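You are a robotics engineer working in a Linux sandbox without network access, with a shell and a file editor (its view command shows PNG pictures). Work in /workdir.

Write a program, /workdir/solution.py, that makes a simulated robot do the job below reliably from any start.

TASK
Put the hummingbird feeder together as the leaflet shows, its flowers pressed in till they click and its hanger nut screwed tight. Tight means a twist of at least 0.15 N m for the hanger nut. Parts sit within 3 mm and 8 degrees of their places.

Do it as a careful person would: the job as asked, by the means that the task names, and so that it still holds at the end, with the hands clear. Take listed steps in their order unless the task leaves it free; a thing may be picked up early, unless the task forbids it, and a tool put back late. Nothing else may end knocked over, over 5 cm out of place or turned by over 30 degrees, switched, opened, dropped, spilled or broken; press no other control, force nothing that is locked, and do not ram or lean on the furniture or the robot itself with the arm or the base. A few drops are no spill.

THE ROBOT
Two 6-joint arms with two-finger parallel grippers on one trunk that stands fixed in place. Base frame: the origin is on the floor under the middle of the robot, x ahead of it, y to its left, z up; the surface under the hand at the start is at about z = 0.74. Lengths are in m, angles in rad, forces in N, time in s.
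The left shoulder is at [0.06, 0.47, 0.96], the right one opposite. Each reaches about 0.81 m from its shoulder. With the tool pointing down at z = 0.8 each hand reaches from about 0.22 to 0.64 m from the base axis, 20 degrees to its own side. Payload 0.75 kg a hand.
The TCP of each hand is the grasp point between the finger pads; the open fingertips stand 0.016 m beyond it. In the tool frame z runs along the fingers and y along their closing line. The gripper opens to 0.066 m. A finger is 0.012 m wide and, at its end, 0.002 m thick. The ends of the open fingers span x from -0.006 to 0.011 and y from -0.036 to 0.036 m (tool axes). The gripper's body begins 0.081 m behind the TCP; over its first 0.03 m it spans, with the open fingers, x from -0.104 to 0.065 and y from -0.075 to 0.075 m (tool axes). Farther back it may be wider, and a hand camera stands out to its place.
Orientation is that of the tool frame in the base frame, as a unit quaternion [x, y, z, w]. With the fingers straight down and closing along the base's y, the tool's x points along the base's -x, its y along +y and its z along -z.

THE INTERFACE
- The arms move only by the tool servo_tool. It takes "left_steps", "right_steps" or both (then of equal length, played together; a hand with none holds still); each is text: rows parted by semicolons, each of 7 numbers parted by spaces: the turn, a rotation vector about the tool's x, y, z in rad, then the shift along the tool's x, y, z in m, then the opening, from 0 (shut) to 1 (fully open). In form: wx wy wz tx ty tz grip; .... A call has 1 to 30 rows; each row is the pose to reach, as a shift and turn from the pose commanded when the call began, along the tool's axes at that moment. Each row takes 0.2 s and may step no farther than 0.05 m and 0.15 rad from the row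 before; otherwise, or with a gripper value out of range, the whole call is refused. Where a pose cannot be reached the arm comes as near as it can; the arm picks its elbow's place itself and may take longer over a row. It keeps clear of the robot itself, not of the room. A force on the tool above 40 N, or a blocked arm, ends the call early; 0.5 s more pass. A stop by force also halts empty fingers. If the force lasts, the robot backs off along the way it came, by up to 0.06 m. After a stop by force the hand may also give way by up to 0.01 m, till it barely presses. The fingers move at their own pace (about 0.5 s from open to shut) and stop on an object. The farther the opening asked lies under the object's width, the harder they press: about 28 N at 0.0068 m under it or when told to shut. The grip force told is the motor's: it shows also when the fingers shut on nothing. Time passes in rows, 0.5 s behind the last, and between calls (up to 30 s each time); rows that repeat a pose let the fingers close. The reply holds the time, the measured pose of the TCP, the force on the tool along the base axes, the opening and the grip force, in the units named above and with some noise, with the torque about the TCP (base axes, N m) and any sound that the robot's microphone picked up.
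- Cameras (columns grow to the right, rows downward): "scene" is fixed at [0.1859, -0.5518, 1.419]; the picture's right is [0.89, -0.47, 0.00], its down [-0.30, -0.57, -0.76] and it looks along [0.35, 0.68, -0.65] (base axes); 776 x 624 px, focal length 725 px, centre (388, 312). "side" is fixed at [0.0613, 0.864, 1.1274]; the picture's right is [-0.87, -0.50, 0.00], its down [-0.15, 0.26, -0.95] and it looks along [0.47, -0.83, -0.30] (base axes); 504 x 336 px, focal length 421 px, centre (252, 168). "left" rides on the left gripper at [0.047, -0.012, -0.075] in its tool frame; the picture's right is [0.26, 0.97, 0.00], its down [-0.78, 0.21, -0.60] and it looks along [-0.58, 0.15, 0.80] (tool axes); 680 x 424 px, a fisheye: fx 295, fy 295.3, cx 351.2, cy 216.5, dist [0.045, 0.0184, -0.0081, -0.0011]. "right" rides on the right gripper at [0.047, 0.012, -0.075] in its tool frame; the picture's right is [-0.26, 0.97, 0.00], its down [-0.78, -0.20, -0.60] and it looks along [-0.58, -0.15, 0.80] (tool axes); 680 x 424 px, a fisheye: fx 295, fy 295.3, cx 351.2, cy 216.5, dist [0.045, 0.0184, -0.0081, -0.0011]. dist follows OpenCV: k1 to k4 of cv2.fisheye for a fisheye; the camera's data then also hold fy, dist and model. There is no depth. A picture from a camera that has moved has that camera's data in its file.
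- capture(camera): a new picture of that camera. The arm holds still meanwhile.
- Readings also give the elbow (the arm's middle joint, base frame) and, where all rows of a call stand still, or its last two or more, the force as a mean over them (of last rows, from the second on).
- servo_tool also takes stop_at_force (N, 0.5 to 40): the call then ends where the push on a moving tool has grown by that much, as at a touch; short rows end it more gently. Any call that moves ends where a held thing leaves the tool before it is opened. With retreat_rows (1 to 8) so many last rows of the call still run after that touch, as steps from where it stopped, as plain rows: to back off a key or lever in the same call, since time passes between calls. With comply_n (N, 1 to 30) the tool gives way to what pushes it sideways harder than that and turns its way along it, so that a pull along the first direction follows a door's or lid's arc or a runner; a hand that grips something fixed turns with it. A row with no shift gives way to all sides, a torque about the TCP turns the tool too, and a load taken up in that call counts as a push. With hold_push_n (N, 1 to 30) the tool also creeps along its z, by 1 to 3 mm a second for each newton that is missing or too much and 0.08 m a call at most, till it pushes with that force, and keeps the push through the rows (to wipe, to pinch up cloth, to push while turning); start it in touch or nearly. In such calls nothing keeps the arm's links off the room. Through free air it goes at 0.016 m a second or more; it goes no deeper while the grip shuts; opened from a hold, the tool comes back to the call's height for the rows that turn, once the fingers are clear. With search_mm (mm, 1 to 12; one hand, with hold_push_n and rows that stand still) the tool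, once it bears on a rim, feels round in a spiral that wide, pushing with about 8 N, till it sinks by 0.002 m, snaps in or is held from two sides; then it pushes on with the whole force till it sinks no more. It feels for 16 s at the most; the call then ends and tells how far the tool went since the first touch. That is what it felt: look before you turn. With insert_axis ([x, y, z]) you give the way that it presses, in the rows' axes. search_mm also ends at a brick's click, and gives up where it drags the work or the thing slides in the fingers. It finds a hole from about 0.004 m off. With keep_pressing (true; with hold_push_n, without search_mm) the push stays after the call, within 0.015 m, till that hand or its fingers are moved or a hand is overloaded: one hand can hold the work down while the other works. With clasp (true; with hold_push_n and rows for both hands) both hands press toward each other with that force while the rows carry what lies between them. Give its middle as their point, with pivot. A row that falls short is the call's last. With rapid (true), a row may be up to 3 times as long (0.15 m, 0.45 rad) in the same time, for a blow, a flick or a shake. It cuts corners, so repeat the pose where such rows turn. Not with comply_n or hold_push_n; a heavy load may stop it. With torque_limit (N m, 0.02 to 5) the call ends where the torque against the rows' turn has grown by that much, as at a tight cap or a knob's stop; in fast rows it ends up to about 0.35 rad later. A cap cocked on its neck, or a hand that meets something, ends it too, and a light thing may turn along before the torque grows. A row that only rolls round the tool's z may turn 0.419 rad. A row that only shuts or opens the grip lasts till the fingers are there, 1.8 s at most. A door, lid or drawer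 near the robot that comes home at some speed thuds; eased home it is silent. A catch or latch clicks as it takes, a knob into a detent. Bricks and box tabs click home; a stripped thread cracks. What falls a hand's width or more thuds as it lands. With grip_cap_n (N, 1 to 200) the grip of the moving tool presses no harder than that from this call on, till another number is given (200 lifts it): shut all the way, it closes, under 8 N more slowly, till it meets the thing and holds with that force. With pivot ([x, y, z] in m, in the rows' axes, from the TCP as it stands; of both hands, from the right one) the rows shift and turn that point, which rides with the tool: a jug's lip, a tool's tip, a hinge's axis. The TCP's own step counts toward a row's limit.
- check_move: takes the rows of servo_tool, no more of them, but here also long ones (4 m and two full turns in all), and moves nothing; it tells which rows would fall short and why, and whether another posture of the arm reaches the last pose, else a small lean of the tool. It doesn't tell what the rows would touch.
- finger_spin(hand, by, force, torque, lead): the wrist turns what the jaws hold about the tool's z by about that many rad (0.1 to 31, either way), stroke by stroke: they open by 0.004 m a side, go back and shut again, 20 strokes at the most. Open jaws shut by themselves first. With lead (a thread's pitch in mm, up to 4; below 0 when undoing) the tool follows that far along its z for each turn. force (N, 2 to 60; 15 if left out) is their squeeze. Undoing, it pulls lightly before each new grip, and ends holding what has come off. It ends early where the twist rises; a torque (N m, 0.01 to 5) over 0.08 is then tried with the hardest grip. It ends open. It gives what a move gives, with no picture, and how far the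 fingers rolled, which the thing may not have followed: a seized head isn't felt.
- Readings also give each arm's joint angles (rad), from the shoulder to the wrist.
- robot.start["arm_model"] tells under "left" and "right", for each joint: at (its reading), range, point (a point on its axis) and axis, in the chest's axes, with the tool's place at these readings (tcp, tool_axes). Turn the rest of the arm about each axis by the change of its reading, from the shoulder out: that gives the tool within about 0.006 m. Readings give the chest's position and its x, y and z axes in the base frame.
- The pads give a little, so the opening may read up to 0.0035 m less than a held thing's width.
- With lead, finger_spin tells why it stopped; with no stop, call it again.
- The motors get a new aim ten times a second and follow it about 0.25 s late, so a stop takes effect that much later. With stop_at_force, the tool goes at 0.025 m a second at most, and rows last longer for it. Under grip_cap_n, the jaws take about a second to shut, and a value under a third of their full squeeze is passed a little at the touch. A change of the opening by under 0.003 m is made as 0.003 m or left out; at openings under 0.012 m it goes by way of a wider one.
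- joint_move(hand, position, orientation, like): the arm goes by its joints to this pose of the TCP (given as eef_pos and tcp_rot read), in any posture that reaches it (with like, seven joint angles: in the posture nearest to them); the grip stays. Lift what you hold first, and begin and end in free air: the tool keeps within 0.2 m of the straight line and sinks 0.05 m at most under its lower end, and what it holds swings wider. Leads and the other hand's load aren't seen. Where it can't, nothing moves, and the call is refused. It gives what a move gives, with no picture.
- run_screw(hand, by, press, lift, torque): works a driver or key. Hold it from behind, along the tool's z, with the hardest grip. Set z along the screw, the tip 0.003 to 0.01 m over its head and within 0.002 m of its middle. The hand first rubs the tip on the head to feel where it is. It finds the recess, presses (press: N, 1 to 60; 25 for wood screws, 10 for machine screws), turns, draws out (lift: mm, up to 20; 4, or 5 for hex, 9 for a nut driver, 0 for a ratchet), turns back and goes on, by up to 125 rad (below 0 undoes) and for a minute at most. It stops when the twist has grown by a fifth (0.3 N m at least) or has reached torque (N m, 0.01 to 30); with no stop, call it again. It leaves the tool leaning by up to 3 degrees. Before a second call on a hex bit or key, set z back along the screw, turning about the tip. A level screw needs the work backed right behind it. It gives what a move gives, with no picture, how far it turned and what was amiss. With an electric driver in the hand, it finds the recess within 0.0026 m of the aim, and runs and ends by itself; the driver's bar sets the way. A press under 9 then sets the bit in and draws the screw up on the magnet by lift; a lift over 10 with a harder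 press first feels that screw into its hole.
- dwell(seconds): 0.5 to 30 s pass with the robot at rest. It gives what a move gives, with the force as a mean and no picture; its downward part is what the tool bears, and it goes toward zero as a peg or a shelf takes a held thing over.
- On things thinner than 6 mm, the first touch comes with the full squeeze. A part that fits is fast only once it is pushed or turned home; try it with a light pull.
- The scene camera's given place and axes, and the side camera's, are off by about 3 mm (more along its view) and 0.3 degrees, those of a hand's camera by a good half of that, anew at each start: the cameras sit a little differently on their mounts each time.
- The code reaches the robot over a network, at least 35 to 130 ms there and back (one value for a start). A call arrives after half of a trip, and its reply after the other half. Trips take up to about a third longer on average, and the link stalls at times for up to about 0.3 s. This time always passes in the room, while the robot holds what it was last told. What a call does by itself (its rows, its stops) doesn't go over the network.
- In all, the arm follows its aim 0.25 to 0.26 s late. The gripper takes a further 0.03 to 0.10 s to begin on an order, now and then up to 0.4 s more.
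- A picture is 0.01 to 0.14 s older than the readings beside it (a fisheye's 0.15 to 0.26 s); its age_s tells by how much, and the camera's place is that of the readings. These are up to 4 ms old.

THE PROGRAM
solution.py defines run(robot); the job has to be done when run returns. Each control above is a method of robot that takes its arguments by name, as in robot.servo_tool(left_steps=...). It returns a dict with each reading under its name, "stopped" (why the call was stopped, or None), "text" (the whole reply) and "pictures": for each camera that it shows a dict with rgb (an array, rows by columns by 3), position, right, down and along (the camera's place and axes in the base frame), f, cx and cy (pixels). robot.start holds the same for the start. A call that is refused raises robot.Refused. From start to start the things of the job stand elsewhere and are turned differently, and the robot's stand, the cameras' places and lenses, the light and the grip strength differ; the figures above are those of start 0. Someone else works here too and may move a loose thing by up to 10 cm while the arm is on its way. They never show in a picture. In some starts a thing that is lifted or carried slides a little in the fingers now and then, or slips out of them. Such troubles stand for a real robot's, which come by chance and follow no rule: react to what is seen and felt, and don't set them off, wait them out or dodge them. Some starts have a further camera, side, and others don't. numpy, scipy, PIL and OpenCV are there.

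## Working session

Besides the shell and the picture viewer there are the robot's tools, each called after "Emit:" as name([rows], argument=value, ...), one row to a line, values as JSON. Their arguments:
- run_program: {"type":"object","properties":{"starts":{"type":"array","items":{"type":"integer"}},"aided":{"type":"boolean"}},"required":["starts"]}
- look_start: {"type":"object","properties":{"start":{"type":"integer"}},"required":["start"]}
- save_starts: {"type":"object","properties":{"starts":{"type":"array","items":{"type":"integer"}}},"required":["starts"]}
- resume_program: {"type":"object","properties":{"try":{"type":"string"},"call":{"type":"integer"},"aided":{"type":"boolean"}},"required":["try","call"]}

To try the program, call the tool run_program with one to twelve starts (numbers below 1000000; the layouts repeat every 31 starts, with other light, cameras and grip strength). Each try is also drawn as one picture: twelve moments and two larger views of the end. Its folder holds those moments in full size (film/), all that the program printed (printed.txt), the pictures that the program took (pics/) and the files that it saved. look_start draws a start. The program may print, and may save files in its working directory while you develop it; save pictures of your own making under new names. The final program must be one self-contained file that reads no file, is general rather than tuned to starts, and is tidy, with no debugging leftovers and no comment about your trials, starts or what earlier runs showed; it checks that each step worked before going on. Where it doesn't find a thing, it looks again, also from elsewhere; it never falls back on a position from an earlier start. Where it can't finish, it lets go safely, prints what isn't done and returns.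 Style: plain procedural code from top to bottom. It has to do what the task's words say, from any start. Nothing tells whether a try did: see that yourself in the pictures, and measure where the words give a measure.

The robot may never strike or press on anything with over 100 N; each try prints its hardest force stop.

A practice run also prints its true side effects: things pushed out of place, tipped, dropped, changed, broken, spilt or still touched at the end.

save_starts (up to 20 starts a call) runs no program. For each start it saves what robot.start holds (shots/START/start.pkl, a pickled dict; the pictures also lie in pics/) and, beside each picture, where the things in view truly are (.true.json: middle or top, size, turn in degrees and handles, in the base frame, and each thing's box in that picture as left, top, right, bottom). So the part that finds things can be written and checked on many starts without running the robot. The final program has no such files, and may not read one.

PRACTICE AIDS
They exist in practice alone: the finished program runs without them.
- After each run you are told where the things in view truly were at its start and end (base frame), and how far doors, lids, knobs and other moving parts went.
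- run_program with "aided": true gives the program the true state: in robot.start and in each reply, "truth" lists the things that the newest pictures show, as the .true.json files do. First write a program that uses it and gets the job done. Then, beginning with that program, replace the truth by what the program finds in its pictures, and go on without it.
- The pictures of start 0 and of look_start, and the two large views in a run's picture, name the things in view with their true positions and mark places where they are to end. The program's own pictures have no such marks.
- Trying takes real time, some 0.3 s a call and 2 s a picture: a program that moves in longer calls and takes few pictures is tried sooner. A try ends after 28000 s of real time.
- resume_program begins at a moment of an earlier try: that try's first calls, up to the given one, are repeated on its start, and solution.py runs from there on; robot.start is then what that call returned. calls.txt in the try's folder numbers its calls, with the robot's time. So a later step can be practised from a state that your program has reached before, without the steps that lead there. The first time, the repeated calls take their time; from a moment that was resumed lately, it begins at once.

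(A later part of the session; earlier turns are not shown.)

```bash
cd /workdir && cat runs/028_start1/printed.txt | cut -c1-190 | head -30; python3 tools/dump.py 028_start1 139 168 right cover flower | cut -c1-330; echo; python3 tools/dump.py 028_start2 76 94 right cover flower | cut -c1-300
```

```text
#8 locate holder right [ 373.3 -175.4  737.7] sc 0.80 true [ 376. -176.  740.] tilt0
== state survey at call 8
#11 locate dish left [467.8 125.8 740. ] sc 0.74 true [468. 126. 740.] tilt0
#20  reach dish tilt 0 [3.3 0.7 6.3] sc 0.61
#23  refit dish w4.5 True d[-0.3  0.3  0. ] rot[-0.1 -0.  -0. ] sc 0.48 / cover 
#37 locate dish left [298.6  66.8 740. ] sc 0.83 true [297.  66. 740.] tilt0
#43 locate cover left [568.5 368.1 740. ] sc 0.91 true [567. 369. 740.] tilt0
#52  reach cover tilt 0 [ 3.  -0.9  5.9] sc 0.81
#55  refit cover w29.8 True d[-0.2  0.2  0. ] rot[-0.1 -0.3  0.2] sc 0.74 / cover 0.74
#61  refit cover w29.8 True d[-0.2  0.2  0.1] rot[-0.1 -0.4  0.3] sc 0.78 / cover 0.78
#61  hover est [ -3.    1.6 111.8] tilt 1.2 true [ -2.6   1.5 109. ] tilt 1 ERR cover [-0.4  0.1  2.8]
#68  lowered cover True end [3.3 0.3 0.6]
== state fit_cover at call 72
#76 locate flower right [331.7 -99.6 751.7] sc 0.86 true [334. -92. 749.] tilt0
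#87  reach flower tilt 28 [2.2 0.6 8.1] sc 0.56
#90  refit flower w22.1 True d[ 0.4 -1.4 -0.4] rot[1.3 0.  2.2] sc 0.58 / cover 
#93  refit flower w22.1 True d[ 0.8 -1.  -0.7] rot[ 1.  -0.   1.5] sc 0.69 / cover 0.65
#95  refit flower w22.1 True d[ 0.8 -1.2 -0.5] rot[ 1.8 -0.   3.2] sc 0.68 / cover 0.72
#95  hover est [ 1.4 -2.2 32.9] tilt 0.4 true [ 0.6 -2.2 32. ] tilt 3 ERR flower [0.7 0.  0.9]
#101  lowered flower True end [ 2.1 -1.   0.5]
   [102 servo_tool] heard: snap
#109 locate flower right [ 353.  -136.9  746.4] sc 0.06 0.86 true [ 355. -134.  749.] tilt0
#118  reach flower tilt 18 [2.9 0.2 8.8] sc 0.75
#121  refit flower w22.4 True d[-0.1 -0.1 -0.1] rot[-0.   0.   0.1] sc 0.66 / cover 
#124  refit flower w22.4 True d[-0.1 -0.1 -0. ] rot[-0.4  0.  -1. ] sc 0.69 / cover 0.78
#126  refit flower w22.4 True d[-0.1 -0.2 -0.1] rot[-0.4  0.1 -1.2] sc 0.60 / cover 0.67
#126  hover est [ 1.9  1.4 34.6] tilt 0.2 true [ 2.1  1.  34. ] tilt 1 ERR flower [-0.2  0.4  0.6]
#131  lowered flower False end [ 4.8 -0.9  7.5]
   [132 servo_tool] the right tool went since the first touch: [0.0002, 0.0036, -0.0078] | heard: snap | stopped in row 5 (right hand): it sank and bears again, or is held from two sides; th
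#139 locate flower right [ 376.  -178.7  745.2] sc 0.04 0.91 true [ 376. -178.  749.] tilt0
139 pic cover [299.  72. 782.] yaw -140.0 tilt 0 | flower [328. 117. 784.] yaw 6.0 tilt 0 | fit flower [ 376.  -178.7  745.1] ax [0. 0.] yaw 63.0 | 
140 servo t201.7 [ 356.8 -175.   844.3] F [-4.8 -5.4  1.3] w41.9 rows 11 [ 12.7 -28.3  81.9] {} 
141 pic cover [299.  72. 782.] yaw -140.0 tilt 0 | flower [328. 117. 784.] yaw 6.0 tilt 0 | fit flower [ 376.5 -179.4  747.1] ax [ 0. -0.] yaw 62.5 | 
142 servo t203.6 [ 371.6 -175.3  807.1] F [-1.6 -1.   3. ] w41.9 rows 4 [-6.3 -0.1 41.8] {} 
143 pic cover [299.  72. 782.] yaw -140.0 tilt 0 | flower [328. 117. 784.] yaw 6.0 tilt 0 | fit flower [ 376.6 -179.4  747.9] ax [ 0. -0.] yaw 62.5 | 
144 servo t205.3 [ 377.9 -177.9  791.7] F [0.7 0.8 3.1] w41.9 rows 3 [-1.8 -2.9 17.4] {} 
145 servo t206.3 [ 376.8 -181.   784.2] F [-0.4 -0.2  1.6] w41.9 rows 2 [ 1.8 -1.9  6.3] {} 
146 servo t207.3 [ 377.2 -178.9  781.1] F [-3.9 -5.9  1.6] w41.9 rows 2 [1.1 6.5 1.5] {} 
147 servo t208.2 [ 377.9 -178.3  779.4] F [1.9 0.8 2.9] w41.9 rows 2 [ 2.5 -4.4  3.6] {} 
148 servo t209.2 [ 376.6 -180.7  777.9] F [0.8 0.3 1.8] w41.9 rows 2 [ 0.5 -1.5  0.6] {} 
149 pic cover [299.  72. 782.] yaw -140.0 tilt 0 | flower [328. 117. 784.] yaw 6.0 tilt 0 | fit flower [ 376.3 -178.9  748.9] ax [0. 0.] yaw 61.9 | 
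150 servo t211.6 [ 376.1 -180.9  777.5] F [ 0.4 -0.6  2. ] w20.2 rows 3 [0. 0. 0.] {} 
151 servo t212.8 [ 377.  -181.2  811.9] F [ 0.2 -1.  -5.3] w20.2 rows 3 [-14.6   7.4 -44.4] {} 
152 pic cover [299.  72. 782.] yaw -140.0 tilt 0 | flower [ 376. -177.  800.] yaw -61.0 tilt 14 | fit free flower [ 378.  -177.1  788.3] ax [-10.5  -6.9] yaw -8.0 | 
153 servo t214.8 [ 377.3 -181.1  893.1] F [ 0.8  0.8 -5.2] w20.2 rows 4 [-20.1   0.2 -79.1] {} 
154 servo t220.0 [353.2  58.2 894.9] F [ -7.4 -12.6  -0.5] w19.8 rows 23 [ 96.4 219.3 -14.9] {} 
155 pic cover [299.  72. 782.] yaw -140.0 tilt 0 | flower [357.  57. 882.] yaw 80.0 tilt 3 | fit cover [296.8  68.5 766.3] ax [ 0.2 -0.1] yaw 57.9 | fit free flower [356.5  52.7 872.7] ax [-1.4  1. ] yaw 135.1 | 
156 servo t223.0 [350.   62.2 831.3] F [2.1 1.7 2.5] w19.8 rows 3 [ 4.4 16.7 67.8] {} 
157 pic cover [299.  72. 782.] yaw -140.0 tilt 0 | flower [353.  61. 818.] yaw 75.0 tilt 4 | fit cover [297.7  69.  768.3] ax [-0.2  0.1] yaw 57.6 | fit free flower [352.7  56.7 807.2] ax [ 0.2 -0.5] yaw 130.1 | 
158 servo t226.1 [346.7  61.3 820.1] F [1.1 1.9 2.8] w19.8 rows 3 [ 1.4  4.2 10.9] {} 
159 servo t227.1 [347.   61.  813.7] F [0.6 1.  3.6] w19.8 rows 2 [ 5.9 -1.2  5.8] {} 
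160 servo t228.0 [347.9  58.1 808.9] F [-4.1 -5.7  1.8] w19.8 rows 2 [2.  0.3 2.8] {} 
161 servo t229.0 [347.9  58.2 807.1] F [-2.7 -5.5  1.9] w19.8 rows 2 [-4.3  1.2  1.1] {} 
162 servo t229.9 [349.5  61.2 806.1] F [2.6 3.8 1.2] w19.8 rows 2 [-1.2 -0.7  1. ] {} 
163 servo t232.5 [350.4  62.9 805.1] F [2.6 3.1 6.5] w19.8 rows 10 [0. 0. 0.] {'hold_push_n': 3} 
164 servo t249.9 [349.8  63.9 800.8] F [ 3.9 12.9  8.7] w19.8 rows 5 [0. 0. 0.] {'hold_push_n': 17, 'search_mm': 5} 
165 servo t252.0 [349.6  63.  800.9] F [ 2.8 10.7 21.2] w19.8 rows 8 [0. 0. 0.] {'hold_push_n': 20} 
166 servo t254.2 [349.6  62.6 800.9] F [ 3.1 10.4 30.1] w19.8 rows 8 [0. 0. 0.] {'hold_push_n': 26} 
167 servo t255.2 [346.8  49.8 800.2] F [-3.6 -1.9 16.8] w19.8 rows 2 [ -1.8  -1.7 -19. ] {} 
168 pic cover [298.  62. 782.] yaw -142.0 tilt 0 | flower [349.  47. 787.] yaw 75.0 tilt 2 | fit cover [296.5  60.3 767.4] ax [ 0.2 -0.1] yaw 56.2 | fit free flower [350.2  42.9 777.2] ax [-4.2  0.1] yaw 126.9 | 

76 pic cover [301.  56. 782.] yaw -143.0 tilt 0 | flower [327. -88. 761.] yaw -61.0 tilt 0 | fit flower [327.8 -98.6 753.5] ax [0. 0.] yaw -5.4 | 
77 servo t115.3 [293.6 -98.1 840.2] F [-2.1 -7.   1.8] w42.2 rows 10 [ 1.4 34.6 73.9] {} 
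78 pic cover [301.  56. 782.] yaw -143.0 tilt 0 | flower [327. -88. 761.] yaw -61.0 tilt 0 | fit flower [334.  -98.6 758.7] ax [0. 0.] yaw -6.7 | 
79 servo t117.6 [320.8 -94.  804.6] F [-3.  -6.4  3.2] w42.2 rows 5 [-12.1   5.1  44.4] {} 
80 pic cover [301.  56. 782.] yaw -143.0 tilt 0 | flower [327. -88. 761.] yaw -61.0 tilt 0 | fit flower [333.4 -96.7 759.5] ax [0. 0.] yaw -6.0 | 
81 servo t119.4 [331.8 -93.9 789.9] F [-4.3 -6.3  2.8] w42.2 rows 3 [-4.  -1.8 17.8] {} 
82 servo t120.4 [332.9 -95.  785.2] F [-0.2  1.6  3.3] w42.2 rows 2 [ 4.1 -6.4  7.3] {} 
83 servo t121.5 [331.9 -96.7 781.4] F [0.9 0.5 2.6] w42.2 rows 2 [ 1.9 -1.7  3.1] {} 
84 servo t122.5 [333.2 -96.9 779. ] F [-2.3 -3.7  2.7] w42.2 rows 2 [-1.6  3.9  0.8] {} 
85 pic cover [301.  56. 782.] yaw -143.0 tilt 0 | flower [327. -88. 761.] yaw -61.0 tilt 0 | fit flower [332.9 -95.3 760.3] ax [0. 0.] yaw 65.9 | 
86 servo t124.5 [333.3 -97.3 777.6] F [-2.  -5.5  2.6] w42.2 rows 2 [ 4.3  2.8 -1.2] {} 
87 servo t125.9 [333.3 -96.8 777.2] F [ 0.  -0.7  1.7] w21.5 rows 3 [0. 0. 0.] {} 
88 servo t127.1 [332.  -97.5 811. ] F [-0.5 -1.7 -5.5] w21.5 rows 3 [-20.4   4.5 -40.1] {} 
89 pic cover [301.  56. 782.] yaw -143.0 tilt 0 | flower [326. -89. 797.] yaw -58.0 tilt 9 | fit free flower [332.3 -95.2 795.6] ax [-2.8 -5.6] yaw 68.9 | 
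90 servo t129.1 [331.2 -97.6 885.4] F [ 0.5 -0.7 -4.1] w21.5 rows 3 [-31.7   1.2 -67.3] {} 
91 servo t131.7 [332.8 100.1 885.8] F [ -5.  -13.7   0.1] w21.5 rows 10 [ 25.  195.5   2.5] {} 
92 pic cover [301.  56. 782.] yaw -143.0 tilt 0 | flower [328. 106. 874.] yaw 1.0 tilt 4 | fit cover [306.7  43.1 775.8] ax [-0.4  3.4] yaw -7.9 | 
93 servo t137.8 [ 289.2 -418.8 1003.5] F [5.7 2.9 1.7] w21.5 rows 22 [ 373.2 -291.3 -259.1] {} 
94 pic cover [301.  56. 782.] yaw -143.0 tilt 0 | flower [ 282. -416.  990.] yaw -54.0 tilt 21 | 
```

```bash
cd /workdir && python3 tools/ov.py 028_start2 view/g.png 2 1.0 - 76 78 80 89 92; python3 tools/ov.py 028_start4 view/h.png 2 1.0 - 119 121 123 131 134
```

```text
(no output)
```

View /workdir/view/g.png

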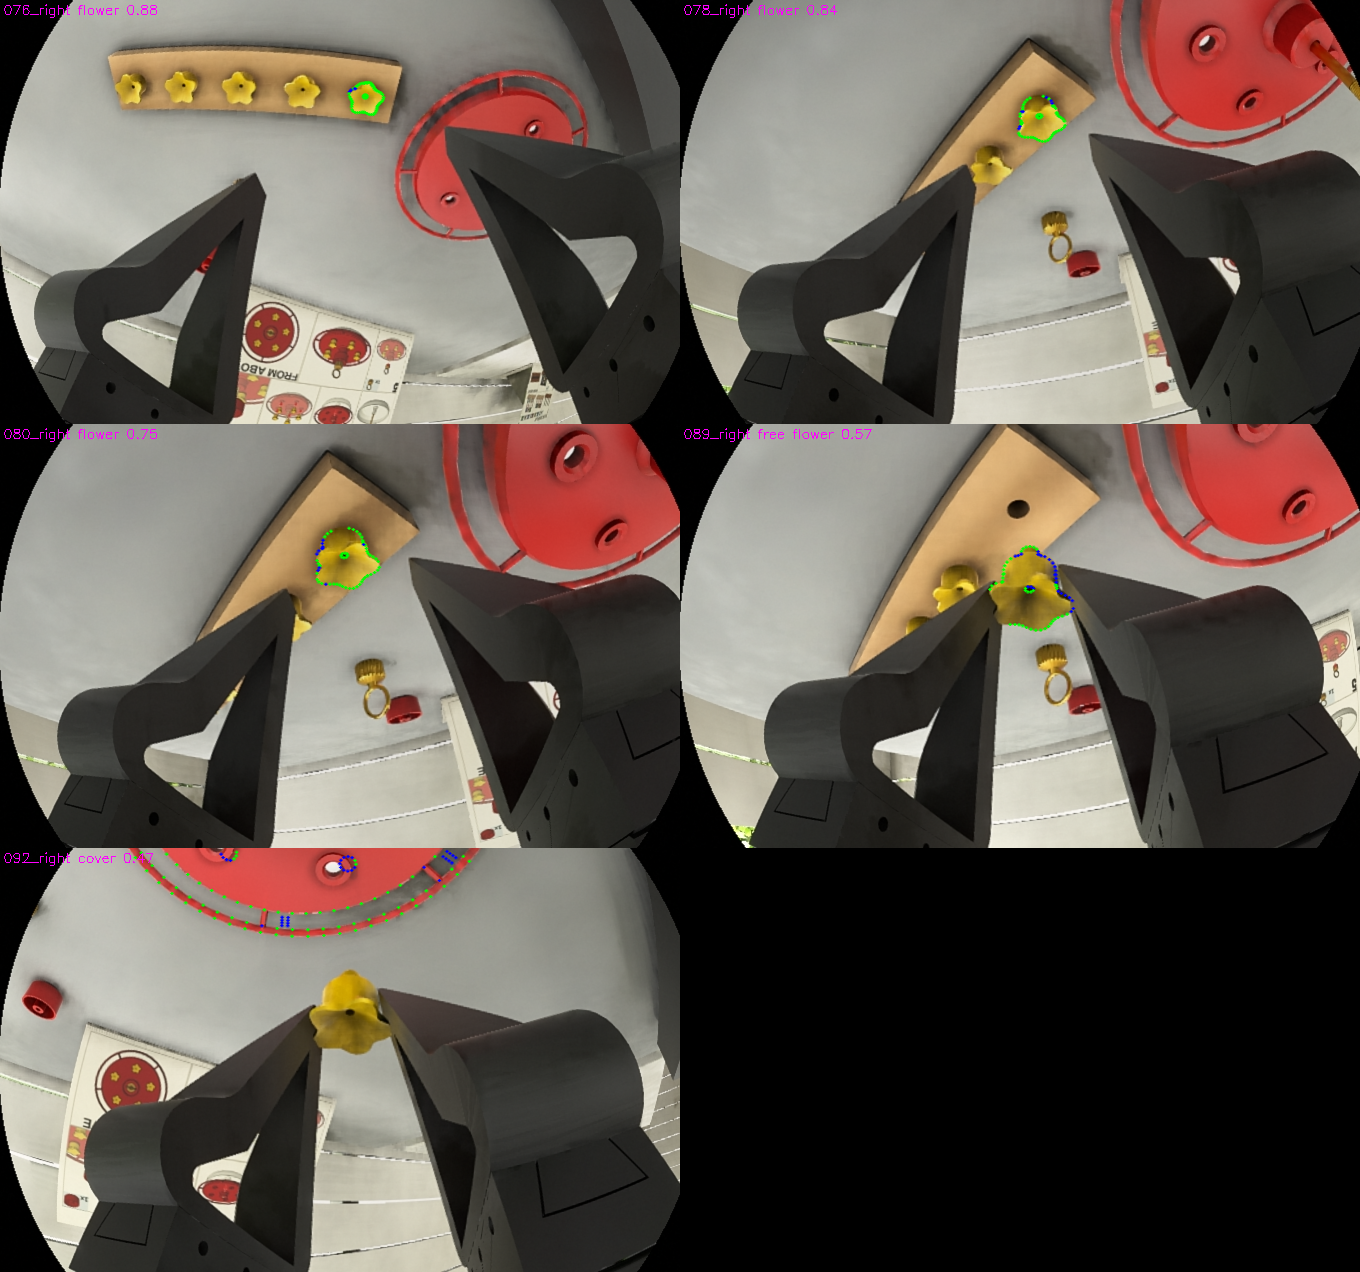

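```bash
cd /workdir && cat > tools/grips.py <<'EOF'
# flower grips: petal phase against closing line, width, true tilt after lift
import sys,glob,pickle,numpy as np
from scipy.spatial.transform import Rotation as R
rows=[]
for pat in sys.argv[1:]:
  for run in sorted(glob.glob('/workdir/runs/%s*'%pat)):
    L=pickle.load(open(run+'/log.pkl','rb'))
    for i,(k,a,e) in enumerate(L):
        for h in ('left','right'):
            if k=='servo_tool' and h+'_steps' in a and 0.017<e[h+'_gripper_width']<0.0245 and a[h+'_steps'].split()[-1].startswith('0.000') and e[h+'_eef_pos'][2]<0.795:
                prev=[x[2] for x in L[:i] if h+'_gripper_width' in x[2]][-1]
                if prev[h+'_gripper_width']<0.03: continue
                p=np.array(e[h+'_eef_pos']); Q=R.from_quat(e[h+'_tcp_rot']).as_matrix()
                def fl(x): return min([t for t in x[2].get('truth',[]) if t['name']=='flower port'],key=lambda t:np.linalg.norm((np.array(t['centre'])-p)[:2]))
                b=fl([x for x in L[:i] if x[0]=='capture'][-1]); n=[x for x in L[i:] if x[0]=='capture'][0]; c=fl(n)
                V={v['tag']:v for v in pickle.load(open(run+'/fits.pkl','rb'))}
                tag=list([x for x in L[:i] if x[0]=='capture'][-1][2]['pics'].values())[0]['tag']
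                f=max(V[tag]['fits'].values(),key=lambda f:f['score']); yaw=np.degrees(np.arctan2(f['pose'][0][1,0],f['pose'][0][0,0]))
                ph=(np.degrees(np.arctan2(Q[1,1],Q[0,1]))-yaw+18)%36-18
                rows.append((abs(ph),'%s #%d phase %5.1f tooltilt %2.0f w %.1f true tilt %d dyaw %d'%(run[-10:],i,ph,np.degrees(np.arccos(-Q[2,2])),e[h+'_gripper_width']*1e3,c['tilt'],c['yaw']-b['yaw'])))
for r in sorted(rows): print(r[1])
EOF
python3 tools/grips.py 020 022 028; grep -v "nut\|roll" runs/028_start3/printed.txt | cut -c1-170 | head -60
```

```text
028_start3 #177 phase  -0.6 tooltilt 10 w 21.4 true tilt 3 dyaw 4
022_start0 #167 phase  -0.9 tooltilt  6 w 22.6 true tilt 2 dyaw 0
020_start0 #153 phase  -1.7 tooltilt  5 w 21.1 true tilt 1 dyaw 0
020_start0 #124 phase   2.1 tooltilt  6 w 21.5 true tilt 3 dyaw 4
022_start0 #135 phase   3.2 tooltilt  6 w 21.8 true tilt 7 dyaw 8
028_start3 #147 phase   4.2 tooltilt 12 w 21.6 true tilt 2 dyaw 0
028_start3 #211 phase  -4.6 tooltilt 10 w 20.9 true tilt 2 dyaw -2
022_start0 #198 phase  -4.9 tooltilt  6 w 22.2 true tilt 4 dyaw 0
020_start0 #182 phase  -6.3 tooltilt  6 w 22.6 true tilt 1 dyaw -1
022_start0 #102 phase   8.0 tooltilt 12 w 23.0 true tilt 2 dyaw -1
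022_start0 #232 phase -10.0 tooltilt  6 w 21.5 true tilt 1 dyaw -2
028_start1 #150 phase  10.6 tooltilt 14 w 20.2 true tilt 14 dyaw 2
028_start3 #244 phase -10.6 tooltilt 10 w 22.0 true tilt 0 dyaw -1
020_start0 #242 phase -10.8 tooltilt  6 w 20.7 true tilt 2 dyaw -1
028_start4 #129 phase  15.5 tooltilt 41 w 22.9 true tilt 0 dyaw -1
028_start1 #88 phase -15.6 tooltilt 26 w 22.1 true tilt 1 dyaw 0
028_start3 #275 phase -15.6 tooltilt 10 w 21.1 true tilt 4 dyaw -6
028_start1 #119 phase  16.1 tooltilt 16 w 22.4 true tilt 1 dyaw 0
020_start0 #92 phase  17.3 tooltilt  9 w 21.5 true tilt 1 dyaw -8
028_start4 #93 phase  17.5 tooltilt  5 w 21.3 true tilt 1 dyaw 1
028_start2 #87 phase -18.0 tooltilt 25 w 21.5 true tilt 9 dyaw 3
#11 locate holder right [ 483.2 -184.4  741. ] sc 0.68 true [ 481. -197.  740.] tilt0
== state survey at call 11
#14 locate dish left [529.6  82.8 740. ] sc 0.75 true [526.  71. 740.] tilt0
#22  reach dish tilt 15 [ 2.6 -1.3  9.9] sc 0.73
#25  refit dish w6.3 False d[0. 0. 0.] rot[0. 0. 0.] sc 0.14 / cover 
   [26 servo_tool] stopped in row 1 (left hand): the held thing left the tool; the commanded pose is now the measured one
#37 locate dish left [585.6  67.4 740. ] sc 0.70 true [606.  40. 740.] tilt0
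#39 locate dish left [611.1  52.2 740. ] sc 0.73 true [606.  40. 740.] tilt0
#48  reach dish tilt 35 [-0.4 -1.1  6. ] sc 0.85
#51  refit dish w4.5 True d[-0.6 -0.1  0.1] rot[ 0.2 -0.2 -0.1] sc 0.55 / cover 
#66 locate dish right [278.2 -24.5 740. ] sc 0.84 true [284. -32. 740.] tilt0
#68 locate dish right [278.5 -25.2 740. ] sc 0.95 true [284. -32. 740.] tilt0
#77  reach dish tilt 0 [ 2.4 -0.1  8.1] sc 0.88
#80  refit dish w4.8 True d[-0.7 -0.2 -0.2] rot[-0.1 -0.2 -0. ] sc 0.43 / cover 
#94 locate dish right [299.  -13.7 740. ] sc 0.74 true [304. -20. 740.] tilt0
#101 locate cover left [560.7 308.2 740. ] sc 0.85 true [560. 303. 740.] tilt0
#111  reach cover tilt 0 [1.8 1.8 7.2] sc 0.75
#114  refit cover w30.5 True d[-0.6  0.2 -0.5] rot[ 0.1 -0.1  0.1] sc 0.69 / cover 0.69
#120  refit cover w30.5 True d[-0.5  0.1 -0.5] rot[-0.  -0.1  0.2] sc 0.71 / cover 0.71
#120  hover est [  5.7   3.1 102.3] tilt 3.2 true [ 5.   2.9 97. ] tilt 3 ERR cover [0.7 0.1 5.3]
#129  lowered cover True end [3.5 1.7 0.1]
== state fit_cover at call 133
#137 locate flower right [474.9 -96.  745.8] sc 0.91 true [ 478. -103.  749.] tilt0
#146  reach flower tilt 10 [ 3.9 -0.2  8.7] sc 0.75
#149  refit flower w21.6 True d[-1.3 -0.7  0.1] rot[-0.3  0.1 -1.9] sc 0.74 / cover 
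#152  refit flower w21.6 True d[-1.3 -0.4  0.1] rot[-0.4  0.1 -1.9] sc 0.66 / cover 0.74
#154  refit flower w21.6 True d[-1.3 -0.4  0. ] rot[-0.4  0.  -2.3] sc 0.60 / cover 0.68
#154  hover est [ 1.3  0.9 33.4] tilt 0.5 true [-0.2  0.9 33. ] tilt 2 ERR flower [1.5 0.  0.4]
#159  lowered flower False end [ 5.  -0.5  6.2]
   [160 servo_tool] the right tool went since the first touch: [0.0025, 0.0046, -0.0077] | heard: snap | stopped in row 5 (right hand): it sank and bears again, or is hel
#167 locate flower right [ 476.8 -147.2  746.6] sc 0.06 0.87 true [ 479. -152.  749.] tilt0
#176  reach flower tilt 8 [3.1 0.5 9.4] sc 0.75
#179  refit flower w21.4 True d[-0.9 -0.1  0. ] rot[-0.1  0.  -0.4] sc 0.70 / cover 
#182  refit flower w21.4 True d[-0.9 -0.1  0. ] rot[-0.2  0.  -0.7] sc 0.75 / cover 0.72
#184  refit flower w21.4 True d[-0.9 -0.3 -0.1] rot[-0.2 -0.  -1.5] sc 0.72 / cover 0.57
#184  hover est [-1.3  0.5 31.4] tilt 0.6 true [-2.4  1.4 32. ] tilt 4 ERR flower [ 1.2 -0.9 -0.6]
#191  lowered flower True end [ 2.   0.1 -0.5]
   [192 servo_tool] heard: snap
#199 locate flower right [ 477.7 -195.5  748.1] sc 0.26 0.88 true [ 479. -199.  749.] tilt0
#210  reach flower tilt 8 [3.6 0.7 6. ] sc 0.81
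#213  refit flower w20.9 True d[-0.1 -0.1 -0. ] rot[0.2 0.1 2.1] sc 0.63 / cover 
#216  refit flower w20.9 True d[-0.   0.  -0.1] rot[0.1 0.1 1.2] sc 0.69 / cover 0.66
#218  refit flower w20.9 True d[-0.1 -0.  -0.2] rot[0.2 0.1 1.4] sc 0.66 / cover 0.70
#218  hover est [ 1.4  3.  32. ] tilt 0.2 true [ 2.2  2.6 31. ] tilt 1 ERR flower [-0.8  0.3  1. ]
#225  lowered flower True end [1.8 0.  0.8]
   [226 servo_tool] heard: snap
#233 locate flower right [ 479.5 -242.5  749.6] sc 0.05 0.90 true [ 481. -246.  749.] tilt0
#243  reach flower tilt 8 [4.8 0.1 7.5] sc 0.78
#246  refit flower w22.0 True d[-0.4 -0.2  0.1] rot[0.1 0.1 1.4] sc 0.67 / cover 
#249  refit flower w21.8 True d[-0.4 -0.1  0. ] rot[0.1 0.1 0.9] sc 0.64 / cover 0.66
#251  refit flower w21.8 True d[-0.4 -0.1 -0.1] rot[0.1 0.1 1.1] sc 0.65 / cover 0.60
#251  hover est [ 3.5  1.7 32.9] tilt 0.6 true [ 4.3  1.9 32. ] tilt 1 ERR flower [-0.8 -0.1  0.9]
#257  lowered flower True end [ 1.7 -0.8  1. ]
   [258 servo_tool] heard: snap
#265 locate flower right [ 479.4 -292.5  747.7] sc 0.04 0.87 true [ 481. -294.  749.] tilt0
#274  reach flower tilt 7 [ 2.6 -1.   8.2] sc 0.77
#277  refit flower w21.1 True d[-1.2 -0.9 -0. ] rot[ 0.8 -0.   6.9] sc 0.67 / cover 
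#280  refit flower w21.1 True d[-1.1 -0.8  0. ] rot[ 0.5 -0.   4. ] sc 0.73 / cover 0.69
#282  refit flower w21.1 True d[-1.1 -0.8 -0. ] rot[ 0.7 -0.   5.4] sc 0.75 / cover 0.63
#282  hover est [ 2.5  0.5 33.3] tilt 0.3 true [ 1.8 -0.2 33. ] tilt 5 ERR flower [0.6 0.8 0.3]
```

```bash
cd /workdir && python3 tools/dump.py 028_start3 14 39 left dish | cut -c1-230; python3 tools/dump.py 028_start3 48 66 left dish | cut -c1-230;  python3 tools/ov.py 028_start3 view/g.png 3 0.7 - 16 18 21 22 25 37 2>&1 | tail -1
cat > tools/band.py <<'EOF'
import sys,glob,pickle,numpy as np
from scipy.spatial.transform import Rotation as R
def ang(Q,p,side):
    w=p-0.2*Q[:,2]-np.array([.06,.47*side,.96]); half=np.arccos(min(np.linalg.norm(w)/0.606,0.999))
    return np.array([np.arctan2(w[1],w[0]),-np.arcsin(w[2]/np.linalg.norm(w))-half,2*half])
for pat in sys.argv[1:]:
  for run in sorted(glob.glob('/workdir/runs/%s*'%pat)):
    L=pickle.load(open(run+'/log.pkl','rb'))
    for h,side in (('right',-1),('left',1)):
        prev=None; last=np.zeros(3); pend=np.zeros(3); rev=[[],[],[]]; con=[[],[],[]]
        for k,a,e in L:
            if h+'_eef_pos' not in e: continue
            Q=R.from_quat(e[h+'_tcp_rot']).as_matrix(); p=np.array(e[h+'_eef_pos'])
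            if prev is not None and h+'_steps' in a:
                r=np.array(a[h+'_steps'].split(';')[-1].split(),float)
                c=ang(prev[0]@R.from_rotvec(r[:3]).as_matrix(),prev[1]+prev[0]@r[3:6],side)-ang(*prev,side); m=ang(Q,p,side)-ang(*prev,side)
                if len(a)>1 or np.linalg.norm(r[3:6])>0.04 or np.linalg.norm(r[:3])>.1: last=np.zeros(3); pend[:]=0
                else:
                    for j in range(3):
                        pend[j]+=c[j]-m[j]
                        if abs(m[j])>0.002:
                            if last[j]: (con if last[j]==np.sign(m[j]) else rev)[j].append(pend[j]*np.sign(m[j])*1e3)
                            last[j]=np.sign(m[j]); pend[j]=0
            prev=(Q,p)
        if len(con[1])>8: print(run[-10:],h,' | '.join('j%d rev %4.1f+-%3.1f (%d) con %4.1f+-%3.1f (%d)'%(j,np.median(rev[j] or [0]),np.std(rev[j] or [0]),len(rev[j]),np.median(con[j] or [0]),np.std(con[j] or [0]),len(con[j])) for j in range(3)))
EOF
python3 tools/band.py 022 027 028
```

```text
14 pic dish [526.  71. 789.] yaw -108.0 tilt 0 | fit dish [515.7  80.2 735.1] ax [4.6 0.9] yaw -0.0 | 
15 servo t23.0 [511.9  89.8 894.7] F [-11.5   8.7  -0.4] w65.9 rows 2 [-20.8   6.4  19. ] {} 
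16 pic dish [526.  71. 789.] yaw -108.0 tilt 0 | fit dish [528.2  80.8 740.6] ax [0.2 0.2] yaw -0.0 | 
17 servo t25.3 [522.2  85.4 849.9] F [-11.7   9.3   0.9] w65.9 rows 5 [-3.   3.1 46.1] {} 
18 pic dish [526.  71. 789.] yaw -108.0 tilt 0 | fit dish [528.9  81.2 740.7] ax [ 0.1 -0.1] yaw 0.0 | 
19 servo t27.2 [530.4  78.6 834.4] F [-12.4   9.5   0.6] w65.9 rows 3 [-5.9  0.1 16.1] {} 
20 servo t28.3 [530.7  79.5 829.5] F [-2.7  2.   1.9] w65.9 rows 2 [6.  2.4 7.9] {} 
21 servo t29.3 [529.7  81.3 823.9] F [ 12.6 -11.3  -1.6] w65.9 rows 2 [-3.1 -0.6 -9.8] {} 
22 pic dish [526.  71. 789.] yaw -108.0 tilt 0 | fit dish [528.9  80.9 740.3] ax [ 0. -0.] yaw 0.0 | 
23 servo t31.6 [528.3  83.  822.2] F [-4.   2.2 -0.3] w4.8 rows 3 [0. 0. 0.] {} 
24 servo t32.9 [529.1  83.5 855.2] F [ 4.8 -3.7 -4.8] w6.3 rows 3 [ -9.6  -2.6 -37.1] {} 
25 pic dish [526.  75. 789.] yaw -106.0 tilt 0 | 
26 servo t34.6 [529.4  83.9 859.3] F [ 4.5 -2.2  1.2] w0.0 rows 2 [ -5.1  -1.4 -25.9] {} stopped in row 1 (left hand): the held thing left the tool; the commanded pose is now the measured one
27 servo t36.4 [528.3  84.4 853.6] F [10.7 -8.9  5. ] w0.0 rows 6 [0. 0. 0.] {'hold_push_n': 1} 
28 servo t37.3 [527.6  84.8 853.4] F [ 2.4 -1.7 -1.5] w0.0 rows 1 [-2.3 -0.5 -3.2] {} 
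29 servo t38.9 [527.6  85.3 852.3] F [10.4 -8.   0.2] w65.9 rows 3 [0. 0. 0.] {} 
30 servo t40.6 [527.2  85.6 892.7] F [ 0.1 -0.2 -4.5] w65.9 rows 5 [-12.6  -3.2 -51.8] {} 
31 servo t44.8 [ 283.   418.1 1006.9] F [ 5.2 -2.2  3.1] w65.9 rows 18 [ 352.6  166.8 -183. ] {} 
32 servo t48.9 [ 281.7  418.5 1007. ] F [ 5.2 -1.5  1.3] w65.9 rows 1  {} 
33 pic dish [526.  75. 789.] yaw -106.0 tilt 0 | 
34 pic dish [526.  75. 789.] yaw -106.0 tilt 0 | fit dish [532.   74.5 739. ] ax [-0.  0.] yaw 0.0 | 
35 servo t53.8 [ 281.2  418.7 1006.7] F [ 4.  -2.   0.2] w65.9 rows 1  {} 
36 servo t57.6 [490.5 112.1 905.4] F [-7.8  7.6 -1.1] w65.9 rows 16 [-216.7 -309.6   99.4] {} 
37 pic dish [606.  40. 789.] yaw -106.0 tilt 0 | fit dish [587.3  67.4 738.3] ax [-0.6 -0. ] yaw -0.0 | 
38 servo t59.4 [533.3 107.3 905.7] F [-11.5   7.5  -1.5] w65.9 rows 2 [-34.2  26.6  11.3] {} 
39 pic dish [606.  40. 789.] yaw -106.0 tilt 0 | fit dish [610.3  51.7 741. ] ax [0.3 0.2] yaw -0.0 | 
48 pic dish [606.  40. 789.] yaw -106.0 tilt 0 | fit dish [613.2  51.3 740.2] ax [-0.1  0. ] yaw 0.0 | 
49 servo t71.1 [612.   54.1 815.7] F [-14.8   9.4   3.6] w4.5 rows 3 [0. 0. 0.] {} 
50 servo t72.3 [609.1  56.1 839.5] F [ 0.8 -1.  -5.7] w4.5 rows 3 [-29.   -3.6 -40.9] {} 
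51 pic dish [606.  44. 814.] yaw -107.0 tilt 1 | fit dish [611.5  55.1 765. ] ax [ 0.6 -0.5] yaw -0.1 | 
52 servo t74.1 [609.6  56.  873.9] F [ 1.3 -0.3 -5.4] w4.5 rows 2 [-17.7  -2.4 -30. ] {} 
53 servo t77.3 [299.7 -11.1 879.9] F [ 3.6 -7.7 -2.6] w4.5 rows 13 [ 193.5 -243.6  -91.4] {} 
54 servo t78.4 [297.3  -7.4 834.8] F [-2.4  8.7  2. ] w4.5 rows 2 [30.5  2.  43.2] {} 
55 servo t79.4 [298.   -8.6 826.5] F [-2.2  8.6  1.3] w4.5 rows 2 [ 4.5 -1.9  6.6] {} 
56 servo t80.5 [296.7  -9.8 824.4] F [0.4 1.6 1.4] w4.5 rows 2 [5.7 1.8 2.7] {} 
57 servo t83.1 [296.2 -13.2 816.1] F [-0.5  3.   4. ] w4.6 rows 10 [0. 0. 0.] {'hold_push_n': 3} 
58 servo t85.8 [296.2 -13.2 816.1] F [-0.3  2.3  5.2] w4.6 rows 10 [0. 0. 0.] {'hold_push_n': 3} 
59 servo t87.6 [296.1 -13.2 816.1] F [-1.3  6.5  3.9] w4.6 rows 6 [0. 0. 0.] {'hold_push_n': 1} 
60 servo t88.5 [295.4 -12.4 816. ] F [-1.3  6.7  1.9] w4.5 rows 1 [-2.6 -1.4 -2.7] {} 
61 servo t90.1 [295.4 -12.5 816.2] F [-1.9  5.8  2.3] w65.9 rows 3 [0. 0. 0.] {} 
62 servo t91.7 [295.3 -10.6 863.1] F [-0.2  0.  -5.5] w65.9 rows 5 [-31.7  -2.5 -52.9] {} 
63 servo t92.8 [295.6 -11.3 898.2] F [ 0.9 -0.2 -5.8] w65.9 rows 2 [-16.1   0.2 -28.7] {} 
64 servo t97.0 [285.5 420.6 995.1] F [-0.5 -0.3 -5. ] w65.9 rows 18 [  68.5  414.7 -154.4] {} 
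65 servo t100.9 [285.9 420.4 996.1] F [ 0.4 -1.5 -3.4] w65.9 rows 1  {} 
66 pic dish [284. -32. 789.] yaw -89.0 tilt 0 | fit dish [277.7 -16.4 740.7] ax [ 0.2 -2.8] yaw 0.0 | 

022_start0 right j0 rev  7.0+-1.9 (3) con  0.2+-1.2 (7) | j1 rev 31.3+-4.9 (14) con -1.2+-2.8 (50) | j2 rev 11.8+-7.7 (31) con -3.4+-6.6 (24)
027_start0 right j0 rev  7.0+-0.4 (4) con  0.0+-0.0 (0) | j1 rev 26.9+-9.9 (10) con -2.3+-7.6 (16) | j2 rev  9.6+-7.1 (20) con -2.6+-3.8 (26)
028_start1 right j0 rev  6.4+-0.7 (2) con -2.3+-0.6 (2) | j1 rev  0.0+-0.0 (0) con -0.9+-1.6 (17) | j2 rev  5.8+-5.2 (4) con -2.2+-3.3 (10)
028_start2 left j0 rev  0.0+-0.0 (0) con  0.0+-0.0 (0) | j1 rev 23.7+-0.0 (1) con -0.4+-1.8 (10) | j2 rev  6.8+-8.0 (3) con -3.8+-2.3 (3)
028_start3 right j0 rev 10.8+-1.2 (4) con -3.2+-1.8 (5) | j1 rev 25.6+-3.8 (16) con -1.5+-2.7 (68) | j2 rev  7.2+-7.0 (39) con -3.9+-5.7 (56)
028_start3 left j0 rev  0.0+-0.0 (0) con  0.0+-0.0 (0) | j1 rev 20.7+-1.4 (3) con -2.4+-6.4 (12) | j2 rev 11.6+-12.9 (10) con -5.4+-19.1 (9)
028_start4 left j0 rev  8.5+-1.4 (4) con -4.0+-0.0 (1) | j1 rev 30.7+-0.0 (1) con -1.7+-3.3 (11) | j2 rev 11.7+-7.4 (5) con -3.1+-3.3 (7)
```

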